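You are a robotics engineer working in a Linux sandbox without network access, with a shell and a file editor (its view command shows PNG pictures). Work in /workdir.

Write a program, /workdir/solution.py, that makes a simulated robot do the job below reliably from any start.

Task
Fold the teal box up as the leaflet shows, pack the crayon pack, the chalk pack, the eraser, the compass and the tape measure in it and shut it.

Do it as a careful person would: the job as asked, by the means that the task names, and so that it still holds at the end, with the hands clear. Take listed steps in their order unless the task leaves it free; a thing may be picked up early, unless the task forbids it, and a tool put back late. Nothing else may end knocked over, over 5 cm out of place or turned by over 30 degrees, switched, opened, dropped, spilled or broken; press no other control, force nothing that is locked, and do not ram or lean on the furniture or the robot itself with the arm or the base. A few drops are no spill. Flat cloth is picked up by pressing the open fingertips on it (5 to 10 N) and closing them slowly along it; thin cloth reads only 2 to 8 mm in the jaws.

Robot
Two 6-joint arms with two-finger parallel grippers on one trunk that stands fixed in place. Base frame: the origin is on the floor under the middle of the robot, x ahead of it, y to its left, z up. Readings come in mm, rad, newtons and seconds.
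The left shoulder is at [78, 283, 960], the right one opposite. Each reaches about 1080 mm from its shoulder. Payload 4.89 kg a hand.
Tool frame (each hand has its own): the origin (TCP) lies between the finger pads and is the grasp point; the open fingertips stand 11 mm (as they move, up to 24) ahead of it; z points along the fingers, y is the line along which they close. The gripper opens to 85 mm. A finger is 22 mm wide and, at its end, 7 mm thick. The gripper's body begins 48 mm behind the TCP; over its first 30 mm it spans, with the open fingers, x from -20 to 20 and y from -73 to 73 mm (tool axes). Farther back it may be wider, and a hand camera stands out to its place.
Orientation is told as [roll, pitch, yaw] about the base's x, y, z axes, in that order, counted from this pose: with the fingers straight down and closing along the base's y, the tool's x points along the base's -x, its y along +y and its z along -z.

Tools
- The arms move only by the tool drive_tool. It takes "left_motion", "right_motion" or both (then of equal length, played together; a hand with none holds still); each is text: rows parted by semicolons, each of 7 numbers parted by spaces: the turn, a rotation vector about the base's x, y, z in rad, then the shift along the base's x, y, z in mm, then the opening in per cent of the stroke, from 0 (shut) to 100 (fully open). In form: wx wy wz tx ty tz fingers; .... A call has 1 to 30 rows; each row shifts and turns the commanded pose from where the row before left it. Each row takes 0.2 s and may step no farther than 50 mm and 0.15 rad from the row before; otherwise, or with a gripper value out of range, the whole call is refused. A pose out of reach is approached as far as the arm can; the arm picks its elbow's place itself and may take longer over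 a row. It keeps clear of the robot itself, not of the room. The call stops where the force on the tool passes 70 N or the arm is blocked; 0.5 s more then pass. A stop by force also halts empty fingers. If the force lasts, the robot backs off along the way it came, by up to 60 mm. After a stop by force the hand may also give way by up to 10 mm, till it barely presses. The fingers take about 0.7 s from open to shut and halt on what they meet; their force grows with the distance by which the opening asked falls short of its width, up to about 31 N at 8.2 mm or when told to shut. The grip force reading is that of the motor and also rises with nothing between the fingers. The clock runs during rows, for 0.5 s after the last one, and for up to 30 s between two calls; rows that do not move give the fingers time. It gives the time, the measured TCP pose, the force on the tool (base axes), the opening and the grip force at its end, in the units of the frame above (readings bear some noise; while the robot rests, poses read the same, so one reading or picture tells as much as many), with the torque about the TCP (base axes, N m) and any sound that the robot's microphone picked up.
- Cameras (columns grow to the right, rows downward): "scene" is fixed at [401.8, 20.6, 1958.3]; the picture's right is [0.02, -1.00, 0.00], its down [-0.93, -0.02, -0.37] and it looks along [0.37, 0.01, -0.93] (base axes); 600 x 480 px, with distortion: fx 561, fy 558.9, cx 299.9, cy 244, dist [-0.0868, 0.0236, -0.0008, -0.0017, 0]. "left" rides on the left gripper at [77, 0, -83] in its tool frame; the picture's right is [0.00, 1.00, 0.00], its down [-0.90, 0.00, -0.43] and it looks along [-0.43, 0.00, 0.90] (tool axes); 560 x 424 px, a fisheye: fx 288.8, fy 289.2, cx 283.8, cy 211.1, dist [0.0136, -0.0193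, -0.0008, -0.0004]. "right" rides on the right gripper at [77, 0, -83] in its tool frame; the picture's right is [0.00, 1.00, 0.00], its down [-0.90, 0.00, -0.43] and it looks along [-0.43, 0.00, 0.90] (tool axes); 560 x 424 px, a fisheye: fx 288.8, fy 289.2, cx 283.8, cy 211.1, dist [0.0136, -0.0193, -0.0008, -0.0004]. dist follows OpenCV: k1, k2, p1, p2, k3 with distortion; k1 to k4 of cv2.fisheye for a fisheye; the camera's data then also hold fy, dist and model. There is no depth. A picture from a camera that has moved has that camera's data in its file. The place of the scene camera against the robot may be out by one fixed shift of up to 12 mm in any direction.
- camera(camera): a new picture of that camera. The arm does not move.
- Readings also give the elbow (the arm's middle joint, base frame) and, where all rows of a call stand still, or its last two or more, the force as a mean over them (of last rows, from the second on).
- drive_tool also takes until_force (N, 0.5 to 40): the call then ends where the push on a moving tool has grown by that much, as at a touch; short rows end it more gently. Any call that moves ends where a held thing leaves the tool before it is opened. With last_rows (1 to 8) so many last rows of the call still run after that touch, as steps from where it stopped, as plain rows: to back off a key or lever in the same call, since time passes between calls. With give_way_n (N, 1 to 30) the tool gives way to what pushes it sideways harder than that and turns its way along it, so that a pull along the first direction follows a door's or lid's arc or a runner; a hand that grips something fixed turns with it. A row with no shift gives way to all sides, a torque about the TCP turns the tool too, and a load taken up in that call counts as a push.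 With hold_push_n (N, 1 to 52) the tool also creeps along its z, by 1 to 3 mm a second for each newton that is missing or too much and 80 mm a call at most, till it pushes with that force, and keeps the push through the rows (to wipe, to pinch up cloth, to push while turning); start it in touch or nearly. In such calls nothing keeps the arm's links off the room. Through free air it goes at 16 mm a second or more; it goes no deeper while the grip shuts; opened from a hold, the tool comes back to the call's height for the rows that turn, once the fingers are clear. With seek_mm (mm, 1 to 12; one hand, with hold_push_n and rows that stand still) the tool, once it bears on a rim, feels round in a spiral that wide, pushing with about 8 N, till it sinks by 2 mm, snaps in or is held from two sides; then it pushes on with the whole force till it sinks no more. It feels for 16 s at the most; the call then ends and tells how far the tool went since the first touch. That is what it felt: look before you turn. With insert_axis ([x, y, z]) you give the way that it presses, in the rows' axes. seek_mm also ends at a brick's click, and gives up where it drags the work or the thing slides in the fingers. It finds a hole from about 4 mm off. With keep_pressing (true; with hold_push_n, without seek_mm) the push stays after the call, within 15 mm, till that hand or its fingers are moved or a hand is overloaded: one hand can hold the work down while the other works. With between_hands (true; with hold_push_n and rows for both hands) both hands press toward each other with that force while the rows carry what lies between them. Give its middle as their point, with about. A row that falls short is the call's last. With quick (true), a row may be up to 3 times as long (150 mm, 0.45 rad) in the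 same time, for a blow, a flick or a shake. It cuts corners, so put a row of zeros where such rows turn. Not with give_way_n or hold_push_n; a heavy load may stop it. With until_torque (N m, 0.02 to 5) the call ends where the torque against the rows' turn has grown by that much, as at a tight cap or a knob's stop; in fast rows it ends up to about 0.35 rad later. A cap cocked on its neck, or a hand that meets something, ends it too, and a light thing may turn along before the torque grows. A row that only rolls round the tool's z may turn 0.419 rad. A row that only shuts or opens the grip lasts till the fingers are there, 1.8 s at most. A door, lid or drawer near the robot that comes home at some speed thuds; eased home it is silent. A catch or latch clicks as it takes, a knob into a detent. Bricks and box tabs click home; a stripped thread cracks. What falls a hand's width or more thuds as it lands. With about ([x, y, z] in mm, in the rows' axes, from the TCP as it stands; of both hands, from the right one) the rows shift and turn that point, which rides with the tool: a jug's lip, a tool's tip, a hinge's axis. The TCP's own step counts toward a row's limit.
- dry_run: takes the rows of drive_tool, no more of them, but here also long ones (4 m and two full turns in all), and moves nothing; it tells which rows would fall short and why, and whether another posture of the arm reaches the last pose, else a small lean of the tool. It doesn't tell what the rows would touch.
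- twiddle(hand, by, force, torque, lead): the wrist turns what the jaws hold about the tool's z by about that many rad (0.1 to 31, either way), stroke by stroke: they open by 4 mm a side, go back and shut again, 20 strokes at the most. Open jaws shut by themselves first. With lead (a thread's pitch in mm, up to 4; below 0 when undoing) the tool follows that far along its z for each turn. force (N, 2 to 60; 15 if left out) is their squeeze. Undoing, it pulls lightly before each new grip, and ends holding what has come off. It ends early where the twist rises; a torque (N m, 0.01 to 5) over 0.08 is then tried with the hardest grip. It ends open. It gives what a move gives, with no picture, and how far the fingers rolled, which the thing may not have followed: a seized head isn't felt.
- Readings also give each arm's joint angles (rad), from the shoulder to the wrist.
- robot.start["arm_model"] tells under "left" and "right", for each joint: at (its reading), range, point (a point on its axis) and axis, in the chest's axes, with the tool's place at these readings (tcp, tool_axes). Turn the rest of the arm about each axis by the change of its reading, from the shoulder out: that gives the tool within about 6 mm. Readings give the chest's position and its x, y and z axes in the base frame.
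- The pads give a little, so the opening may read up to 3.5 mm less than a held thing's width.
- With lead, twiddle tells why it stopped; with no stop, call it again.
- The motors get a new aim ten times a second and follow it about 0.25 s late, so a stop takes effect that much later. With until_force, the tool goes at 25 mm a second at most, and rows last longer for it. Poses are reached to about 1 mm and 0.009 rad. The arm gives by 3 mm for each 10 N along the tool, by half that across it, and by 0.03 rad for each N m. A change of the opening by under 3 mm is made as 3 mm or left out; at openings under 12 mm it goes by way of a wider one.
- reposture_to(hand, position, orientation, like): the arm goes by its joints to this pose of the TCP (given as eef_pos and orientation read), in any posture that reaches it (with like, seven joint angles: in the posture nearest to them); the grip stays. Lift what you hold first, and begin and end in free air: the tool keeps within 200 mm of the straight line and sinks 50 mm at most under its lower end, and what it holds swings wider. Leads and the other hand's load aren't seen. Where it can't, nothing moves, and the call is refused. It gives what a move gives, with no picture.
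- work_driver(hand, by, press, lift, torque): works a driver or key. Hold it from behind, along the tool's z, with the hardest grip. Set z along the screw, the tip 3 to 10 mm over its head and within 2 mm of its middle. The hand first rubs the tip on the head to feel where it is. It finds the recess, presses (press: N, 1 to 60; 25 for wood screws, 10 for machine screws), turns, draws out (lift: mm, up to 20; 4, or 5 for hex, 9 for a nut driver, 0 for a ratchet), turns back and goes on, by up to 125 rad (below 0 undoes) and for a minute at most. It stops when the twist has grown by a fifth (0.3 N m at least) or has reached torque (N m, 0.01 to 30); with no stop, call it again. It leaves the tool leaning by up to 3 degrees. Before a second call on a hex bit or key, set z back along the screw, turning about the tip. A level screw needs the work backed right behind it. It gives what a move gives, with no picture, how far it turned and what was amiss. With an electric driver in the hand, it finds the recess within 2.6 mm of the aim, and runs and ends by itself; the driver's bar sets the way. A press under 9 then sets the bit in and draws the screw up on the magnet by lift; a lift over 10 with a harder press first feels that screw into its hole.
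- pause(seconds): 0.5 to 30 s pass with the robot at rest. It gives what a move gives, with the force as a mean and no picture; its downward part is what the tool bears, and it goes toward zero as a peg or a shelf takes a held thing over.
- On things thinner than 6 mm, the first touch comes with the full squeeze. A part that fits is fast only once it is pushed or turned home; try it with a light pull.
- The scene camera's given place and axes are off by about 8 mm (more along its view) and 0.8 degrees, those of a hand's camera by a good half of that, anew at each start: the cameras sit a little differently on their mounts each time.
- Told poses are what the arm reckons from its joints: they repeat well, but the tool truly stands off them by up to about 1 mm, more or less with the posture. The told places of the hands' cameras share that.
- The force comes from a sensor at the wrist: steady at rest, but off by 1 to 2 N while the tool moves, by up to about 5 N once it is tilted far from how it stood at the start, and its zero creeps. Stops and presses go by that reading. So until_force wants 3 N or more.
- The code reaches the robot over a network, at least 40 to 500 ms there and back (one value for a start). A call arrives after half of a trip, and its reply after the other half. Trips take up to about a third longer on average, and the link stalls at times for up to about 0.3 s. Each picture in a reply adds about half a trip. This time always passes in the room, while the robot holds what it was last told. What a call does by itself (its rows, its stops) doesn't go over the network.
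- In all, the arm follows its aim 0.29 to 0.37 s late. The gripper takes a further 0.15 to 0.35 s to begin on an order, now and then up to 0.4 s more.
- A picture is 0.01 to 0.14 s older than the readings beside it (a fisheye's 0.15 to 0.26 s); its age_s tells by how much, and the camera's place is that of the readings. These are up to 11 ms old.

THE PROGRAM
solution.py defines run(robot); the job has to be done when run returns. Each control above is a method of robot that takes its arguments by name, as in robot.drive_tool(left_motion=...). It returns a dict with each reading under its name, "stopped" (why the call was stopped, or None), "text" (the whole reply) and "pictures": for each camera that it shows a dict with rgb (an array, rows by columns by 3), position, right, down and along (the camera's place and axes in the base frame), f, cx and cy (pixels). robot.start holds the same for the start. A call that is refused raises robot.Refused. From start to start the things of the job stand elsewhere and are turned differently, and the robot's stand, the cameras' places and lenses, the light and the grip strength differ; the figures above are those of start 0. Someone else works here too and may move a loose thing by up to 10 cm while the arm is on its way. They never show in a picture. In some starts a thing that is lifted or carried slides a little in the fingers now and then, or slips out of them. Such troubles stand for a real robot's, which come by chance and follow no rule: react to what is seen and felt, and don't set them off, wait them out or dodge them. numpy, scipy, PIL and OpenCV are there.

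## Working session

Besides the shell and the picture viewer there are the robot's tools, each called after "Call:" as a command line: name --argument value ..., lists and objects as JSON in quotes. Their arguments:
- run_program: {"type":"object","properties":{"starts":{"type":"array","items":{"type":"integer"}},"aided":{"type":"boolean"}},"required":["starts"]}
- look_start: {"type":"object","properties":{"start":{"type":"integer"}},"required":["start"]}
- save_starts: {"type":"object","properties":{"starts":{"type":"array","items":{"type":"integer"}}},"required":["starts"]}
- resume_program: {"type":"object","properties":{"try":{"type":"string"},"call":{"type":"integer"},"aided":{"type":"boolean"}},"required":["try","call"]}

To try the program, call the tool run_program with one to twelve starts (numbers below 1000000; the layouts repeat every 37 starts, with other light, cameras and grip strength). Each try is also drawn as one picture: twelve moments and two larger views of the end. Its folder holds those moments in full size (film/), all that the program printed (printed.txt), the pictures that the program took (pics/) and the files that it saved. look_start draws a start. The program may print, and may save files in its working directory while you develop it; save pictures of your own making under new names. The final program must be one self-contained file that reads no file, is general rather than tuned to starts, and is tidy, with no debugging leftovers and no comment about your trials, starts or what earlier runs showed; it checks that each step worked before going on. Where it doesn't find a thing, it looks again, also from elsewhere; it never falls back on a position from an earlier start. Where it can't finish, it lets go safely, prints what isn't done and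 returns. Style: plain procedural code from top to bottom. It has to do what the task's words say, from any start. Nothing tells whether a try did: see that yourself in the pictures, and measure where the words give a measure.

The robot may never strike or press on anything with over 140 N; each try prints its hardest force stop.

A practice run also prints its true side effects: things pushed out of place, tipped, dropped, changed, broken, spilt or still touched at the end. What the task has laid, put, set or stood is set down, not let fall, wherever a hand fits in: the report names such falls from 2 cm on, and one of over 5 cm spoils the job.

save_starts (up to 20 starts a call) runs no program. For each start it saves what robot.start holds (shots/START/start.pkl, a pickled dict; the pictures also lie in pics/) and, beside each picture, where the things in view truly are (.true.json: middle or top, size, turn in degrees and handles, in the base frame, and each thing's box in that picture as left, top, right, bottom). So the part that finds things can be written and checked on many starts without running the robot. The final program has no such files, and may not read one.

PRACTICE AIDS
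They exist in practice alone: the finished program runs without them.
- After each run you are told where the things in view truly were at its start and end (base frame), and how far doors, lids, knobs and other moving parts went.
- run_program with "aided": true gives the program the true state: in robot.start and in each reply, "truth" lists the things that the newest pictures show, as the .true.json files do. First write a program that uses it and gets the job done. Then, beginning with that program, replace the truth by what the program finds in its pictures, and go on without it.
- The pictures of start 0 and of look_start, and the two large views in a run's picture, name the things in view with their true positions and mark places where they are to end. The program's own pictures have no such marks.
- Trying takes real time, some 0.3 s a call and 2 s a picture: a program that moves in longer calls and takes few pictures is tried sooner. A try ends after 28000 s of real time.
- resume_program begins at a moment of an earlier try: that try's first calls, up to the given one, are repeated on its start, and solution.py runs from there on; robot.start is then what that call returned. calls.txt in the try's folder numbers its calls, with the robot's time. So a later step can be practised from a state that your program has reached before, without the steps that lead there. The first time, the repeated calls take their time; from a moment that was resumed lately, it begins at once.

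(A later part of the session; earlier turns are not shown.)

```bash
cd /workdir; dev/l 062 14 'STAGE 0' 150 | head -40; echo ...; dev/l 062 14 'STAGE 5' 190 | grep -v '^ m' | cut -c1-230
```

```text
STAGE 0 call 0 0s finding the box and sliding it into reach
 m1 2s park:551 l[399 420 259] F[0 0 0] r[399 -419 259] F[0 0 0] 
 m3 10s find_blank:665 r[-16 -63 239] F[0 0 0] d(-3.0,4.2,-9.0) 
 m5 13s find_blank:665 r[-12 -9 173] F[0 0 0] d(-3.0,4.2,-9.0) 
 m7 17s find_blank:665 r[-12 -63 134] F[0 0 0] d(-3.0,4.2,-9.0) 
 m9 21s find_blank:665 r[-12 -109 173] F[0 0 0] d(-3.0,4.2,-9.0) 
 m11 24s aside:542 r[-59 -264 223] F[1 0 0] d(-3.0,4.2,-9.0) 
 m12 25s aside:542 r[-59 -263 223] F[1 0 0] d(-3.0,4.2,-9.0) 
 m13 28s find_blank:665 l[-17 154 238] F[0 0 0] d(-3.0,4.2,-9.0) 
 m15 31s find_blank:665 l[-12 200 174] F[0 0 0] d(-3.0,4.2,-9.0) 
 m17 35s find_blank:665 l[-11 154 133] F[0 0 0] d(-3.0,4.2,-9.0) 
 m19 39s find_blank:665 l[-11 100 174] F[0 0 0] d(-3.0,4.2,-9.0) 
 m21 42s aside:542 l[-60 364 223] F[0 0 0] d(-3.0,4.2,-9.0) 
 m22 43s aside:542 l[-60 363 223] F[0 0 0] d(-3.0,4.2,-9.0) 
 m23 48s drag:735 l[-5 318 116] F[0 0 0] r[-5 -189 116] F[0 0 0] d(-0.1,0.8,0.1) 
 m24 49s feel_down:504 l[-5 317 52] F[0 0 0] r[-5 -189 51] F[0 0 0] d(-0.1,0.8,0.1) 
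 m25 51s feel_down:505 l[-5 318 32] F[0 0 0] r[-5 -189 32] F[0 0 0] d(-0.1,0.8,0.1) 
 m26 55s drag:737 l[-64 271 25] F[-1 8 0] r[13 -216 25] F[0 -6 3] d(-9.7,-34.1,9.1) 
 m27 57s drag:740 l[-5 316 131] F[0 0 0] r[-5 -186 131] F[0 0 0] d(0.0,2.0,0.0) 
 m28 59s square_up:750 r[-17 -64 238] F[0 0 0] d(0.0,2.0,0.0) 
LOOK 29 59s square_up:750 (752,110,0.1) d(-0.2,2.0,-0.1)
THINGS {'tape measure': (697, -219, 0.3), 'compass': (913, -265, 0.72), 'crayon pack': (867, 531, 0.59), 'chalk pack': (718, 544, 0.66), 'eraser': (72
STAGE 1 call 29 59s folding the sides
 m30 61s hold:529 r[-10 -26 110] F[1 1 0] d(-0.2,2.0,-0.1) 
 m31 62s feel_down:504 r[-10 -27 49] F[1 1 0] d(-0.2,2.0,-0.1) 
 m32 64s feel_down:505 r[-10 -27 29] F[2 1 0] d(-0.2,2.0,-0.1) 
 m33 65s hold:529 r[-10 -27 28] F[2 0 0] d(-0.2,2.0,-0.1) 
 m34 67s press:519 r[-9 -27 23] F[-10 -4 43] d(-0.2,2.0,-0.1) 
 m35 70s pin:760 l[-17 124 239] F[0 0 0] d(-0.2,2.0,-0.1) 
LOOK 36 70s pin:760 (753,111,0.1) d(-0.7,1.3,-0.1)
 m37 72s pry:786 l[166 25 110] F[0 0 0] d(0.3,1.3,-0.1) 
 m38 74s feel_down:504 l[167 25 51] F[0 0 0] d(0.3,1.3,-0.1) 
 m39 75s feel_down:505 l[167 26 30] F[0 0 0] d(0.3,1.3,-0.1) 
 m40 76s pry:786 l[167 26 30] F[0 0 0] d(0.3,1.3,-0.1) 
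 m41 78s pry:788 l[167 25 23] F[0 0 0] d(0.3,1.3,-0.1) 
 m42 80s pry:790 l[159 26 24] F[19 -1 0] Fs=2 d(0.3,1.3,-0.1) 
 m43 80s pry:795 l[158 26 24] F[24 -2 0] Fs=2 d(0.3,1.3,-0.1) 
 m44 83s pry:797 l[139 26 61] F[11 0 8] Fs=54 d(0.3,1.3,-0.1) 
 m45 84s pry:798 l[168 26 55] F[0 0 0] Fs=23 d(0.3,1.3,-0.1) 
 m46 87s fold:826 l[-17 124 239] F[0 0 0] Fs=23 d(0.3,1.3,-0.1) 
...
STAGE 5 call 276 572s packing
LOOK 279 578s check_box:1208 (766,112,-1.0) d(0.6,1.2,0.0) Fs=89 Ns=91 Ffe=90 Nfe=90 Fbe=84 Nbe=83/85 Fw=94 Nw=96 flap=42 fw=89 top=92 in=88
CHECK
FIND 281 581s find_thing:1518 tape measure tape m(-62,-332,0 y0 t0 l0) s0.55 err(0.8,-1.8,-0.5,0) T0
MEAS 285 tape m(-60,-332,0 y0 t0 l0) err(-1.1,-2.0,-0.5,0) T0 [(46, 48), (41, 48)]
WAY ('right', array([0, 0, 18, 2]), 'e19 tw-2')
PUT tape m(-43,-29,3 y59 t0 l0) e18 True o 55.9
LOOK 295 612s check_box:1208 (767,112,-1.0) d(-0.1,1.1,0.0) Fs=89 Ns=91 Ffe=90 Nfe=90 Fbe=84 Nbe=83/85 Fw=94 Nw=96 flap=42 fw=89 top=92 in=88
CHECK tape m(-41,-31,3 y0 t0 l0)err(-1.3,-1.2,-0.5,0) T0
FIND 297 615s find_thing:1518 compass compas(151,-373,0 y0 t0 l0) s0.85 err(0.1,0.8,-0.5,0) T0
MEAS 301 compas(151,-373,0 y0 t0 l0) err(0.4,0.7,-0.5,0) T0 [(22, 24), (25, 25)]
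WAY ('right', array([0, 0, -12, 2]), 'e18 tw5')
PUT compas(-44,34,3 y134 t0 l0) e18 True o 54.0
LOOK 311 649s check_box:1208 (767,112,-1.0) d(-0.3,1.2,-0.0) Fs=89 Ns=91 Ffe=90 Nfe=90 Fbe=84 Nbe=83/85 Fw=94 Nw=96 flap=42 fw=89 top=92 in=88
CHECK tape m(-41,-32,3 y0 t0 l0)err(-1.7,-0.7,-0.5,0) T0 compas(-44,33,3 y0 t0 l0)err(-0.0,0.8,-0.5,0) T0
FIND 314 657s find_thing:1518 crayon pack crayon(88,421,0 y97 t0 l0) s0.76 err(3.1,1.6,0.0,1) T0
MEAS 318 crayon(92,421,0 y98 t0 l0) err(-0.6,2.3,0.0,0) T0 [(58, 58), (40, 48)]
WAY ('left', array([0 , -16.2, 0 , 2]), 'e18 tw91')
PUT crayon(39,43,3 y-1 t0 l0) e18 True o 52.1
LOOK 328 684s check_box:1208 (767,112,-1.1) d(0.9,1.3,0.1) Fs=89 Ns=91 Ffe=90 Nfe=90 Fbe=85 Nbe=83/85 Fw=94 Nw=96 flap=41 fw=90 top=92 in=87
CHECK tape m(-41,-31,3 y0 t0 l0)err(-1.1,-1.2,-0.5,0) T0 compas(-44,33,3 y0 t0 l0)err(0.6,1.0,-0.5,0) T0 crayon(40,44,3 y-1 t0 l0)err(-0.1,1.0,0.0,1) T0
FIND 330 688s find_thing:1518 chalk pack chalk (-59,429,0 y70 t0 l0) s0.76 err(3.6,0.6,0.0,1) T0
MEAS 334 chalk (-55,428,0 y71 t0 l0) err(0.0,1.5,0.0,0) T0 [(51, 52), (42, 42)]
WAY ('left', array([0, 0, 0, 2]), 'e18 tw60')
LOOK 344 713s check_box:1208 (767,112,-1.1) d(0.8,0.7,0.1) Fs=88 Ns=91 Ffe=90 Nfe=90 Fbe=86 Nbe=83 Fw=94 Nw=96/94 flap=41 fw=90 top=92 in=87
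CHECK tape m(-42,-32,3 y0 t0 l0)err(-0.7,-0.8,-0.5,0) T0 compas(-44,32,3 y0 t0 l0)err(0.3,0.5,-0.5,0) T0 crayon(40,44,3 y-1 t0 l0)err(-0.2,0.5,0.0,1) T0
FIND 346 717s find_thing:1518 chalk pack chalk (-65,354,0 y73 t0 l0) s0.75 err(3.9,-0.7,0.0,0) T0
MEAS 350 chalk (-61,353,0 y73 t0 l0) err(0.4,1.0,0.0,-0) T0 [(52, 52), (42, 42)]
WAY ('left', array([0, 0, 0, 2]), 'e18 tw69')
PUT chalk (37,-12,3 y-1 t0 l0) e13 True o 42.0
LOOK 360 744s check_box:1208 (767,112,-1.1) d(0.7,1.1,0.1) Fs=89 Ns=91 Ffe=90 Nfe=90 Fbe=85 Nbe=83 Fw=94 Nw=96/94 flap=41 fw=90 top=92 in=87
CHECK tape m(-41,-32,3 y0 t0 l0)err(-0.2,-0.9,-0.5,0) T0 compas(-44,32,3 y0 t0 l0)err(0.2,0.9,-0.5,0) T0 crayon(40,46,3 y0 t0 l0)err(-0.2,0.3,0.0,0) T0 chalk (38,-12,3 y-1 t0 l0)err(0.1,0.8,
FIND 363 751s find_thing:1518 eraser eraser(-42,-255,0 y16 t0 l0) s0.79 err(2.2,1.4,-0.5,0) T0
MEAS 367 eraser(-39,-255,0 y16 t0 l0) err(-0.2,0.9,-0.5,-0) T0 [(37, 37), (37, 37)]
WAY ('right', array([90, 0, 6, 2]), 'e18 tw83')
PUT eraser(30,-47,3 y-1 t0 l0) e14 True o 62.4
LOOK 377 784s check_box:1208 (768,112,-1.0) d(0.4,1.2,0.0) Fs=89 Ns=91 Ffe=90 Nfe=90 Fbe=84 Nbe=83/85 Fw=94 Nw=96/94 flap=41 fw=90 top=92 in=87
CHECK tape m(-41,-31,3 y0 t0 l0)err(-1.3,-1.4,-0.5,0) T0 compas(-44,33,3 y0 t0 l0)err(-0.7,0.6,-0.5,0) T0 crayon(40,46,3 y0 t0 l0)err(-0.6,0.4,0.0,0) T0 chalk (38,-12,3 y-1 t0 l0)err(-0.2,0.
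LOOK 379 786s check_box:1208 (767,112,-1.1) d(0.8,1.1,0.1) Fs=88 Ns=91 Ffe=90 Nfe=90 Fbe=84 Nbe=83 Fw=94 Nw=96/94 flap=41 fw=90 top=92 in=87
CHECK tape m(-41,-31,3 y0 t0 l0)err(-0.5,-1.4,-0.5,0) T0 compas(-44,32,3 y0 t0 l0)err(-0.2,0.8,-0.5,0) T0 crayon(40,45,3 y0 t0 l0)err(-0.2,0.7,0.0,-0) T0 chalk (38,-12,3 y-1 t0 l0)err(0.2,1.
STAGE 6 call 379 786s shutting the lid
LOOK 384 796s pin:760 (767,112,-1.0) d(0.6,1.5,0.0) Fs=89 Ns=91 Ffe=90 Nfe=90 Fbe=84 Nbe=83/85 Fw=94 Nw=96 flap=41 fw=90 top=92 in=87
LOOK 393 814s fold_back_wall:1293 (768,113,-0.9) d(0.9,0.4,-0.1) Fs=89 Ns=91 Ffe=90 Nfe=90 Fbe=84 Nbe=84 Fw=94 Nw=95 flap=43 fw=90 top=92 in=87 bw=24 lid=-1
LOOK 408 failed
LOOK 410 failed
LOOK 410 852s shut_lid:1342 (767,93,-1.0) d(0.6,-0.3,-0.0) Fs=89 Ns=91 Ffe=90 Nfe=90 Fbe=84 Nbe=84 Fw=91/94 Nw=91/93 flap=86/48 fw=90 top=92 in=87 bw=88 lid=33/49
PRINT Trouble in shutting the lid: the lid is not shut.
WITHDRAW ['File "solution.py", line 1408, in manage', 'File "solution.py", line 1344, in shut_lid']
LOOK 418 868s regroup:1391 (769,112,-1.0) d(-0.5,-19.3,-0.0) Fs=89 Ns=90 Ffe=90 Nfe=90 Fbe=84/87 Nbe=84/87 Fw=91/94 Nw=92 flap=69/48 fw=90 top=92 in=87 bw=77/51 lid=21/49
LOOK 425 failed
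LOOK 427 failed
PRINT Trouble in shutting the lid: the box is not to be seen as it should be.
WITHDRAW ['File "solution.py", line 1317, in shut_lid', 'File "solution.py", line 760, in pin', 'File "solution.py", line 1486, in look', 'File "solution.py", line 598, in look']
LOOK 435 failed
LOOK 437 failed
LOOK 437 921s regroup:1391 (766,83,-1.0) d(0.5,-22.8,-0.0) Fs=89 Ns=92/90 Ffe=90 Nfe=90 Fbe=84/86 Nbe=84/86 Fw=91/94 Nw=91/93 flap=74/48 fw=90 top=92 in=87 bw=71/45 lid=18/45
LOOK 443 944s pin:760 (767,75,-1.3) d(0.1,-16.2,0.3) Fs=89 Ns=91 Ffe=90 Nfe=90 Fbe=84/86 Nbe=84/86 Fw=91 Nw=92 flap=62/48 fw=90 top=92/95 in=87/85 bw=69 lid=21
LOOK 447 949s pin:764 (767,74,-1.2) d(-0.6,-16.9,0.2) Fs=89 Ns=91 Ffe=90 Nfe=90 Fbe=84 Nbe=84 Fw=91 Nw=93 flap=69/48 fw=90 top=92/94 in=87/86 bw=66 lid=21/45
LOOK 453 failed
LOOK 455 failed
PRINT Trouble in shutting the lid: the box is not to be seen as it should be.
WITHDRAW ['File "solution.py", line 1317, in shut_lid', 'File "solution.py", line 760, in pin', 'File "solution.py", line 1486, in look', 'File "solution.py", line 598, in look']
PRINT Not done shutting the lid
```

```bash
cd /workdir; dev/l 062 14 'STAGE 6' 200 | head -36; echo; dev/l 062 15 'STAGE 5' 200 | grep -v '^ m\|^LOOK' | cut -c1-260
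```

```text
STAGE 6 call 379 786s shutting the lid
 m380 788s hold:529 r[0 -87 123] F[1 1 1] Fs=90 Ns=90 Fbe=85 Nbe=85 fw=89 top=93 in=86 d(0.8,1.1,0.1) stops so far: 1, the hardest at 70 N
 m381 789s hold:529 r[0 -87 77] F[1 0 0] Fs=90 Ns=90 Fbe=85 Nbe=85 fw=89 top=93 in=86 d(0.8,1.1,0.1) stops so far: 1, the hardest at 70 N
 m382 791s press:519 r[0 -86 68] F[-6 -1 33] Fs=90 Ns=90 Fbe=85 Nbe=85 fw=90 top=93 in=86 d(0.8,1.1,0.1) stops so far: 1, the hardest at 70 N
 m383 796s pin:760 l[-17 184 239] F[0 0 0] Fs=90 Ns=90 Fbe=85 Nbe=85 Nw=94 fw=90 top=93 in=86 d(0.8,1.1,0.1) stops so far: 1, the hardest at 70 N
LOOK 384 796s pin:760 (767,112,-1.0) d(0.6,1.5,0.0) Fs=89 Ns=91 Ffe=90 Nfe=90 Fbe=84 Nbe=83/85 Fw=94 Nw=96 flap=41 fw=90 top=92 in=87
 m385 798s fold_back_wall:1286 l[0 324 110] F[0 0 -1] o30 Fs=90 Ns=90 Nfe=90 Nw=94 flap=44 fw=90 top=93 in=86 d(0.6,1.5,0.0) stops so far: 1, the hardest at 70 N
 m386 801s fold_back_wall:1286 l[0 290 36] F[0 -1 -1] o2 Ns=90 Nfe=90 Fw=95 Nw=94 flap=54 fw=90 top=93 in=86 lid=1 d(0.6,1.5,0.0) stops so far: 1, the hardest at 70 N
 m387 804s fold_back_wall:1287 l[0 123 219] F[2 1 0] o2 Ns=90 Nfe=90 Fw=95 Nw=94 flap=42 fw=90 top=93 in=86 lid=11 d(0.6,1.5,0.0) stops so far: 1, the hardest at 70 N
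 m389 808s fold_back_wall:1289 l[0 216 172] F[-2 -1 -1] o2 Ns=90 Nfe=90 Fw=95 Nw=94 flap=47 fw=90 top=93 in=86 lid=4 d(0.6,1.5,0.0) stops so far: 1, the hardest at 70 N
 m390 811s fold_back_wall:1290 l[0 216 172] F[0 0 0] o51 Fs=90 Ns=90 Nfe=90 Nw=94 flap=44 fw=90 top=93 in=86 d(1.6,1.5,0.0) stops so far: 1, the hardest at 70 N
 m391 812s fold_back_wall:1291 l[0 217 231] F[0 0 0] o51 Fs=90 Ns=90 Nfe=90 Fbe=85 Nbe=85 flap=44 fw=90 top=93 in=86 d(1.6,1.5,0.0) stops so far: 1, the hardest at 70 N
 m392 814s fold_back_wall:1293 l[-16 124 239] F[0 0 0] Fs=90 Ns=90 Nfe=90 Fbe=85 Nbe=85 fw=90 top=93 in=86 bw=23 d(1.6,1.5,0.0) stops so far: 1, the hardest at 70 N
LOOK 393 814s fold_back_wall:1293 (768,113,-0.9) d(0.9,0.4,-0.1) Fs=89 Ns=91 Ffe=90 Nfe=90 Fbe=84 Nbe=84 Fw=94 Nw=95 flap=43 fw=90 top=92 in=87 bw=24 lid=-1
 m394 818s shut_lid:1322 l[0 352 230] F[0 0 -1] Fs=90 Ns=90 Nfe=90 Fbe=85 Nbe=85 flap=44 fw=90 top=93 in=86 d(0.9,0.4,-0.1) stops so far: 1, the hardest at 70 N
 m395 821s shut_lid:1322 l[0 259 61] F[0 7 1] Ns=90 Nfe=90 Fw=95 Nw=94 flap=80 fw=89 top=93 in=86 d(0.9,0.4,-0.1) stops so far: 1, the hardest at 70 N
 m396 824s shut_lid:1323 l[0 13 136] F[0 0 0] Nfe=90 Fw=95 Nw=94 flap=44 fw=89 top=93 in=86 bw=90 lid=48 d(0.9,0.4,-0.1) stops so far: 1, the hardest at 70 N
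 m397 826s shut_lid:1325 l[0 58 77] F[0 2 0] o85 Nfe=90 Fbe=90 Nbe=90 flap=44 fw=89 top=93 in=86 bw=90 lid=47 d(0.9,0.4,-0.1) stops so far: 1, the hardest at 70 N
 m398 828s shut_lid:1327 r[-1 -157 102] F[1 0 0] Fbe=90 Nbe=90 Fw=95 Nw=94 fw=89 top=93 in=86 bw=90 lid=36 d(-0.8,-20.6,-0.1) stops so far: 1, the hardest at 70 N
 m399 829s shut_lid:1329 r[0 -76 186] F[0 -3 2] Fs=90 Fbe=89 Nbe=89 Fw=95 Nw=94 flap=50 top=93 bw=87 lid=36 d(-0.8,-20.6,-0.1) stops so far: 1, the hardest at 70 N
 m400 835s shut_lid:1332 r[0 -78 74] F[1 -2 -2] l[1 42 67] F[-2 1 9] o85 Nfe=90 Fbe=89 Nbe=89 flap=138 fw=89 top=93 in=86 bw=85 lid=74 d(0.2,-19.6,-0.1) stops so far: 1, the hardest at 70 N
 m401 837s shut_lid:1335 r[0 -62 107] F[0 0 0] Nfe=90 Fbe=90 Nbe=90 flap=73 fw=89 top=93 in=86 bw=90 lid=73 d(0.2,-19.6,-0.1) stops so far: 1, the hardest at 70 N
 m402 839s shut_lid:1337 r[0 -63 77] F[0 0 10] Nfe=90 Fbe=90 Nbe=90 flap=23 fw=89 top=93 in=86 bw=90 lid=87 d(0.2,-19.6,-0.1) stops so far: 1, the hardest at 70 N
 m403 841s shut_lid:1338 l[0 109 152] F[0 0 -1] o84 Ns=90 Nfe=90 Fw=94 Nw=93 flap=20 fw=89 top=93 in=86 lid=88 d(0.2,-19.6,-0.1) stops so far: 1, the hardest at 70 N
 m404 842s shut_lid:1339 r[0 -124 183] F[0 0 0] Fbe=87 Nbe=87 Fw=94 Nw=93 flap=48 fw=89 top=93 bw=53 lid=50 d(0.2,-19.6,-0.1) stops so far: 1, the hardest at 70 N
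 m405 845s aside:542 l[-60 364 224] F[0 0 0] Fs=90 Ns=90 Nfe=90 Nw=93 flap=48 fw=89 top=93 in=86 lid=49 d(0.2,-19.6,-0.1) stops so far: 1, the hardest at 70 N
 m406 846s aside:542 l[-60 364 224] F[0 0 0] Fs=90 Ns=90 Nfe=90 Nw=93 flap=48 fw=89 top=93 in=86 lid=49 d(0.2,-19.6,-0.1) stops so far: 1, the hardest at 70 N
 m407 848s shut_lid:1342 r[-17 -64 240] F[0 0 0] Ns=90 Nfe=90 Fw=94 Nw=93 flap=48 fw=89 top=93 in=86 lid=49 d(0.2,-19.6,-0.1) stops so far: 1, the hardest at 70 N
LOOK 408 failed
 m409 852s shut_lid:1342 r[-52 -93 283] F[0 0 0] Ns=90 Nfe=90 Fw=94 Nw=93 flap=48 fw=89 top=93 in=86 lid=49 d(0.2,-19.6,-0.1) stops so far: 1, the hardest at 70 N
LOOK 410 failed
LOOK 410 852s shut_lid:1342 (767,93,-1.0) d(0.6,-0.3,-0.0) Fs=89 Ns=91 Ffe=90 Nfe=90 Fbe=84 Nbe=84 Fw=91/94 Nw=91/93 flap=86/48 fw=90 top=92 in=87 bw=88 lid=33/49
PRINT Trouble in shutting the lid: the lid is not shut.
WITHDRAW ['File "solution.py", line 1408, in manage', 'File "solution.py", line 1344, in shut_lid']
 m412 856s withdraw:1380 l[-60 390 263] F[0 0 -1] Ns=90 Nfe=90 Fw=94 Nw=93 flap=48 fw=89 top=93 in=86 lid=49 d(0.6,-0.3,-0.0) stops so far: 1, the hardest at 70 N
 m413 859s park:551 l[-372 320 259] F[0 0 0] Ns=90 Nfe=90 Fw=94 Nw=93 flap=48 fw=89 top=93 in=86 lid=49 d(0.6,-0.3,-0.0) stops so far: 1, the hardest at 70 N

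STAGE 5 call 264 554s packing
CHECK
FIND 269 563s find_thing:1518 tape measure tape m(83,-226,0 y0 t0 l0) s0.56 err(2.8,0.4,-0.5,0) T0
MEAS 273 tape m(85,-226,0 y0 t0 l0) err(1.1,0.2,-0.5,0) T0 [(48, 48), (39, 46)]
WAY ('right', array([0, 0, -18, 2]), 'e18 tw6')
PUT tape m(43,-29,3 y-61 t0 l0) e18 True o 56.5
CHECK tape m(43,-31,3 y0 t0 l0)err(0.4,-0.8,-0.5,0) T0
FIND 285 597s find_thing:1518 compass compas(-15,-344,0 y0 t0 l0) s0.87 err(0.1,0.6,-0.5,0) T0
MEAS 289 compas(-15,-343,0 y0 t0 l0) err(-0.1,0.4,-0.5,0) T0 [(22, 24), (25, 25)]
WAY ('right', array([0, 0, -12, 2]), 'e19 tw-1')
PUT compas(44,34,3 y44 t0 l0) e18 True o 54.0
CHECK tape m(44,-31,3 y0 t0 l0)err(0.4,-1.4,-0.5,0) T0 compas(45,34,3 y0 t0 l0)err(-0.4,0.4,-0.5,0) T0
FIND 302 637s find_thing:1518 crayon pack crayon(-75,397,0 y156 t0 l0) s0.80 err(0.8,1.3,0.0,0) T0
MEAS 306 crayon(-75,397,0 y156 t0 l0) err(0.7,1.1,0.0,-0) T0 [(58, 58), (58, 58)]
WAY ('left', array([0 , 16.2, 0 , 2]), 'e18 tw-16')
PUT crayon(-39,43,3 y-1 t0 l0) e18 False o 17.3
CHECK tape m(43,-30,3 y0 t0 l0)err(-0.0,-1.0,-0.5,0) T0 compas(45,34,3 y0 t0 l0)err(-0.5,1.0,-0.5,0) T0
FIND 315 664s find_thing:1518 crayon pack crayon(-81,276,0 y174 t0 l0) s0.63 err(0.8,1.1,15.0,-2) T37
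MEAS 319 crayon(-83,259,8 y172 t52 l1) err(0.3,0.7,1.6,-0) T37 [(23, 24), (24, 26)]
WAY ('left', array([0 , -16.2, -24 , 2]), 'e14 tw28')
PUT crayon(-39,43,3 y-1 t0 l1) e17 True o 24.1
CHECK tape m(44,-30,3 y0 t0 l0)err(-0.4,-1.3,-0.5,0) T0 compas(45,34,3 y0 t0 l0)err(-0.9,0.6,-0.5,0) T0 crayon(-39,43,3 y-2 t0 l1)err(-0.9,0.5,0.0,0) T90
FIND 331 698s find_thing:1518 chalk pack chalk (66,478,0 y6 t0 l0) s0.78 err(0.3,0.9,0.0,0) T0
MEAS 335 chalk (66,479,0 y6 t0 l0) err(0.1,0.7,0.0,-0) T0 [(52, 52), (52, 52)]
WAY ('left', array([0, 0, 0, 11]), 'e18 tw6')
PUT chalk (-37,-12,3 y-1 t0 l0) e16 True o 42.1
CHECK tape m(44,-30,3 y0 t0 l0)err(-0.3,-1.2,-0.5,0) T0 compas(45,34,3 y0 t0 l0)err(-0.4,0.9,-0.5,0) T0 crayon(-38,43,3 y-3 t0 l1)err(-0.7,0.7,0.0,1) T90 chalk (-36,-11,3 y-1 t0 l0)err(0.2,0.4,0.0,0) 
FIND 348 738s find_thing:1518 eraser eraser(-57,-233,0 y87 t0 l0) s0.75 err(0.6,-0.1,-0.5,-0) T0
MEAS 352 eraser(-56,-233,0 y87 t0 l0) err(-0.3,-0.3,-0.5,0) T0 [(40, 40), (25, 37)]
WAY ('right', array([90, 0, 6, 2]), 'e18 tw-14')
PUT eraser(-30,-47,3 y-1 t0 l0) e15 True o 62.3
CHECK tape m(44,-30,3 y0 t0 l0)err(0.9,-1.2,-0.5,0) T0 compas(45,34,3 y0 t0 l0)err(0.3,0.3,-0.5,0) T0 crayon(-39,42,3 y-3 t0 l1)err(0.7,1.1,0.0,1) T90 chalk (-36,-11,3 y-1 t0 l0)err(1.3,0.3,0.0,0) T0 
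CHECK tape m(44,-30,3 y0 t0 l0)err(0.6,-1.7,-0.5,0) T0 compas(45,34,3 y0 t0 l0)err(0.2,0.2,-0.5,0) T0 crayon(-39,41,3 y-3 t0 l1)err(0.5,1.2,0.0,1) T90 chalk (-36,-12,3 y-1 t0 l0)err(1.1,0.1,0.0,0) T0 
STAGE 6 call 364 772s shutting the lid
END call 394 844s 
```

```bash
cd /workdir; dev/l 062 14 'm46 87s' 170 | sed 's/stops so far.*//' | head -42; grep -c . runs/062_start*/printed.txt; grep -h '!!' runs/062_start*/log.txt | cut -c1-150
```

```text
 m46 87s fold:826 l[-17 124 239] F[0 0 0] Fs=23 d(0.3,1.3,-0.1) 
LOOK 47 87s fold:826 (753,111,0.3) d(0.3,0.6,-0.3) Fs=21/23
 m48 89s bend:810 l[168 24 110] F[0 0 0] Fs=23 d(0.3,0.6,-0.3) 
 m49 91s feel_down:504 l[168 25 50] F[0 0 0] Fs=23 d(0.3,0.6,-0.3) 
 m50 92s feel_down:505 l[169 25 25] F[0 0 0] Fs=23 d(0.3,0.6,-0.3) 
 m51 98s bend:810 l[78 25 49] F[5 0 12] Fs=143 Ffe=-15 Fbe=-15 d(0.3,0.6,-0.3) 
 m53 111s bend:812 l[156 26 110] F[0 0 -1] Fs=87 Ffe=-13 Fbe=-13 d(0.3,0.6,-0.3) 
 m54 113s fold:832 l[-17 124 239] F[0 0 0] Fs=87 Ffe=-13 Fbe=-13 d(0.3,0.6,-0.3) 
LOOK 55 113s fold:832 (753,111,0.4) d(-0.4,0.8,-0.4) Fs=87 Ffe=-13 Fbe=-13
 m56 118s pry:786 l[-166 25 109] F[0 0 0] Fs=87 Ffe=-13 d(-0.4,0.8,-0.4) 
 m57 119s feel_down:504 l[-165 26 50] F[0 0 0] Fs=87 Ffe=-13 d(-0.4,0.8,-0.4) 
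 m58 120s feel_down:505 l[-166 26 30] F[0 0 0] Fs=87 Ffe=-13 d(-0.4,0.8,-0.4) 
 m59 121s pry:786 l[-166 26 30] F[0 0 0] Fs=87 Ffe=-13 d(-0.4,0.8,-0.4) 
 m60 123s pry:788 l[-166 25 22] F[0 0 0] Fs=87 Ffe=-13 d(-0.4,0.8,-0.4) 
 !! pry:790 
 m61 125s pry:790 l[-157 26 22] F[-1 0 3] Fs=87 Ffe=-13 d(3.6,0.8,-0.4) 
PRINT Trouble in folding the sides: stopped in row 5 (right hand): the force on the tool passed its limit at 70 N (the readings are from after the stop); the commanded po
WITHDRAW ['File "solution.py", line 790, in pry', 'File "solution.py", line 450, in go', 'File "solution.py", line 1473, in move', 'File "solution.py", line 440, in move'
 m63 128s withdraw:1380 l[-158 43 59] F[0 0 -1] Fs=87 Ffe=-13 d(3.6,0.8,-0.4) 
 m64 131s park:551 l[-353 310 260] F[0 0 0] Fs=87 Ffe=-13 d(3.6,0.8,-0.4) 
 m65 133s withdraw:1380 r[-7 -49 57] F[1 1 0] Fs=87 Ffe=-13 Fbe=-13 d(3.6,0.8,-0.4) 
 m66 137s park:551 r[-356 -528 257] F[0 0 0] d(3.6,0.8,-0.4) 
 m68 142s regroup:1391 r[-16 -23 236] F[1 0 0] Fs=87 Ffe=-13 Fbe=-13 d(3.6,0.8,-0.4) 
LOOK 69 142s regroup:1391 (757,110,-0.1) d(-0.4,1.9,0.1) Fs=86 Ns=2/0 Ffe=-13 Fbe=-13
 m70 149s park:551 r[-357 -530 259] F[0 0 0] d(-0.4,1.9,0.1) 
 m71 153s hold:529 r[-11 -27 109] F[1 1 0] Fs=87 Ffe=-13 Fbe=-13 d(-0.4,1.9,0.1) 
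 m72 154s feel_down:504 r[-10 -27 49] F[1 1 0] Fs=87 Ffe=-13 Fbe=-13 d(-0.4,1.9,0.1) 
 m73 156s feel_down:505 r[-10 -27 29] F[1 1 0] Fs=87 Ffe=-13 Fbe=-13 d(-0.4,1.9,0.1) 
 m74 157s hold:529 r[-10 -27 29] F[1 1 0] Fs=87 Ffe=-13 Fbe=-13 d(-0.4,1.9,0.1) 
 m75 159s press:519 r[-10 -27 23] F[-11 -4 44] Fs=87 Ffe=-13 d(-0.4,1.9,0.1) 
 m76 163s pin:760 l[-19 123 240] F[0 0 0] Fs=87 Ffe=-13 d(-0.4,1.9,0.1) 
LOOK 77 163s pin:760 (758,111,-0.0) d(-0.9,1.3,0.0) Fs=87 Ns=1 Ffe=-13 Fbe=-13
 m78 165s pry:786 l[-166 25 108] F[0 0 0] Fs=87 Ffe=-13 d(-0.9,1.3,0.0) 
 m79 166s feel_down:504 l[-166 25 49] F[0 0 0] Fs=87 Ffe=-13 d(0.1,1.3,0.0) 
 m80 168s feel_down:505 l[-166 25 28] F[0 0 0] Fs=87 Ffe=-13 d(0.1,1.3,0.0) 
 m81 169s pry:786 l[-166 25 28] F[0 0 0] Fs=87 Ffe=-13 d(0.1,1.3,0.0) 
 m82 170s pry:788 l[-165 25 22] F[1 0 2] Fs=87 Ffe=-13 d(0.1,1.3,0.0) 
 m83 172s pry:790 l[-157 25 22] F[-18 1 6] Fs=87 Ffe=-13 d(2.1,1.3,0.0) 
 m84 173s pry:795 l[-156 25 22] F[-22 3 8] Fs=87 Ffe=-13 d(3.1,1.3,0.0) 
 m85 176s pry:797 l[-137 26 59] F[-20 4 17] Fs=87 Ns=51 Ffe=-13 d(5.1,1.3,-1.0) 
 m86 177s pry:798 l[-168 25 53] F[0 0 0] Fs=87 Ns=21 Ffe=-13 d(5.1,1.3,-1.0) 
 m87 179s fold:826 l[-16 125 238] F[0 0 0] Fs=87 Ns=21 Ffe=-13 d(5.1,1.3,-1.0) 
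runs/062_start1/printed.txt:0
runs/062_start11/printed.txt:0
runs/062_start13/printed.txt:0
runs/062_start14/printed.txt:5
runs/062_start15/printed.txt:0
runs/062_start6/printed.txt:0
  !! pry:790 stops so far: 1, the hardest at 70 N stopped in row 5 (right hand): the force on the tool passed its limit at 70 N (the readings are from
```

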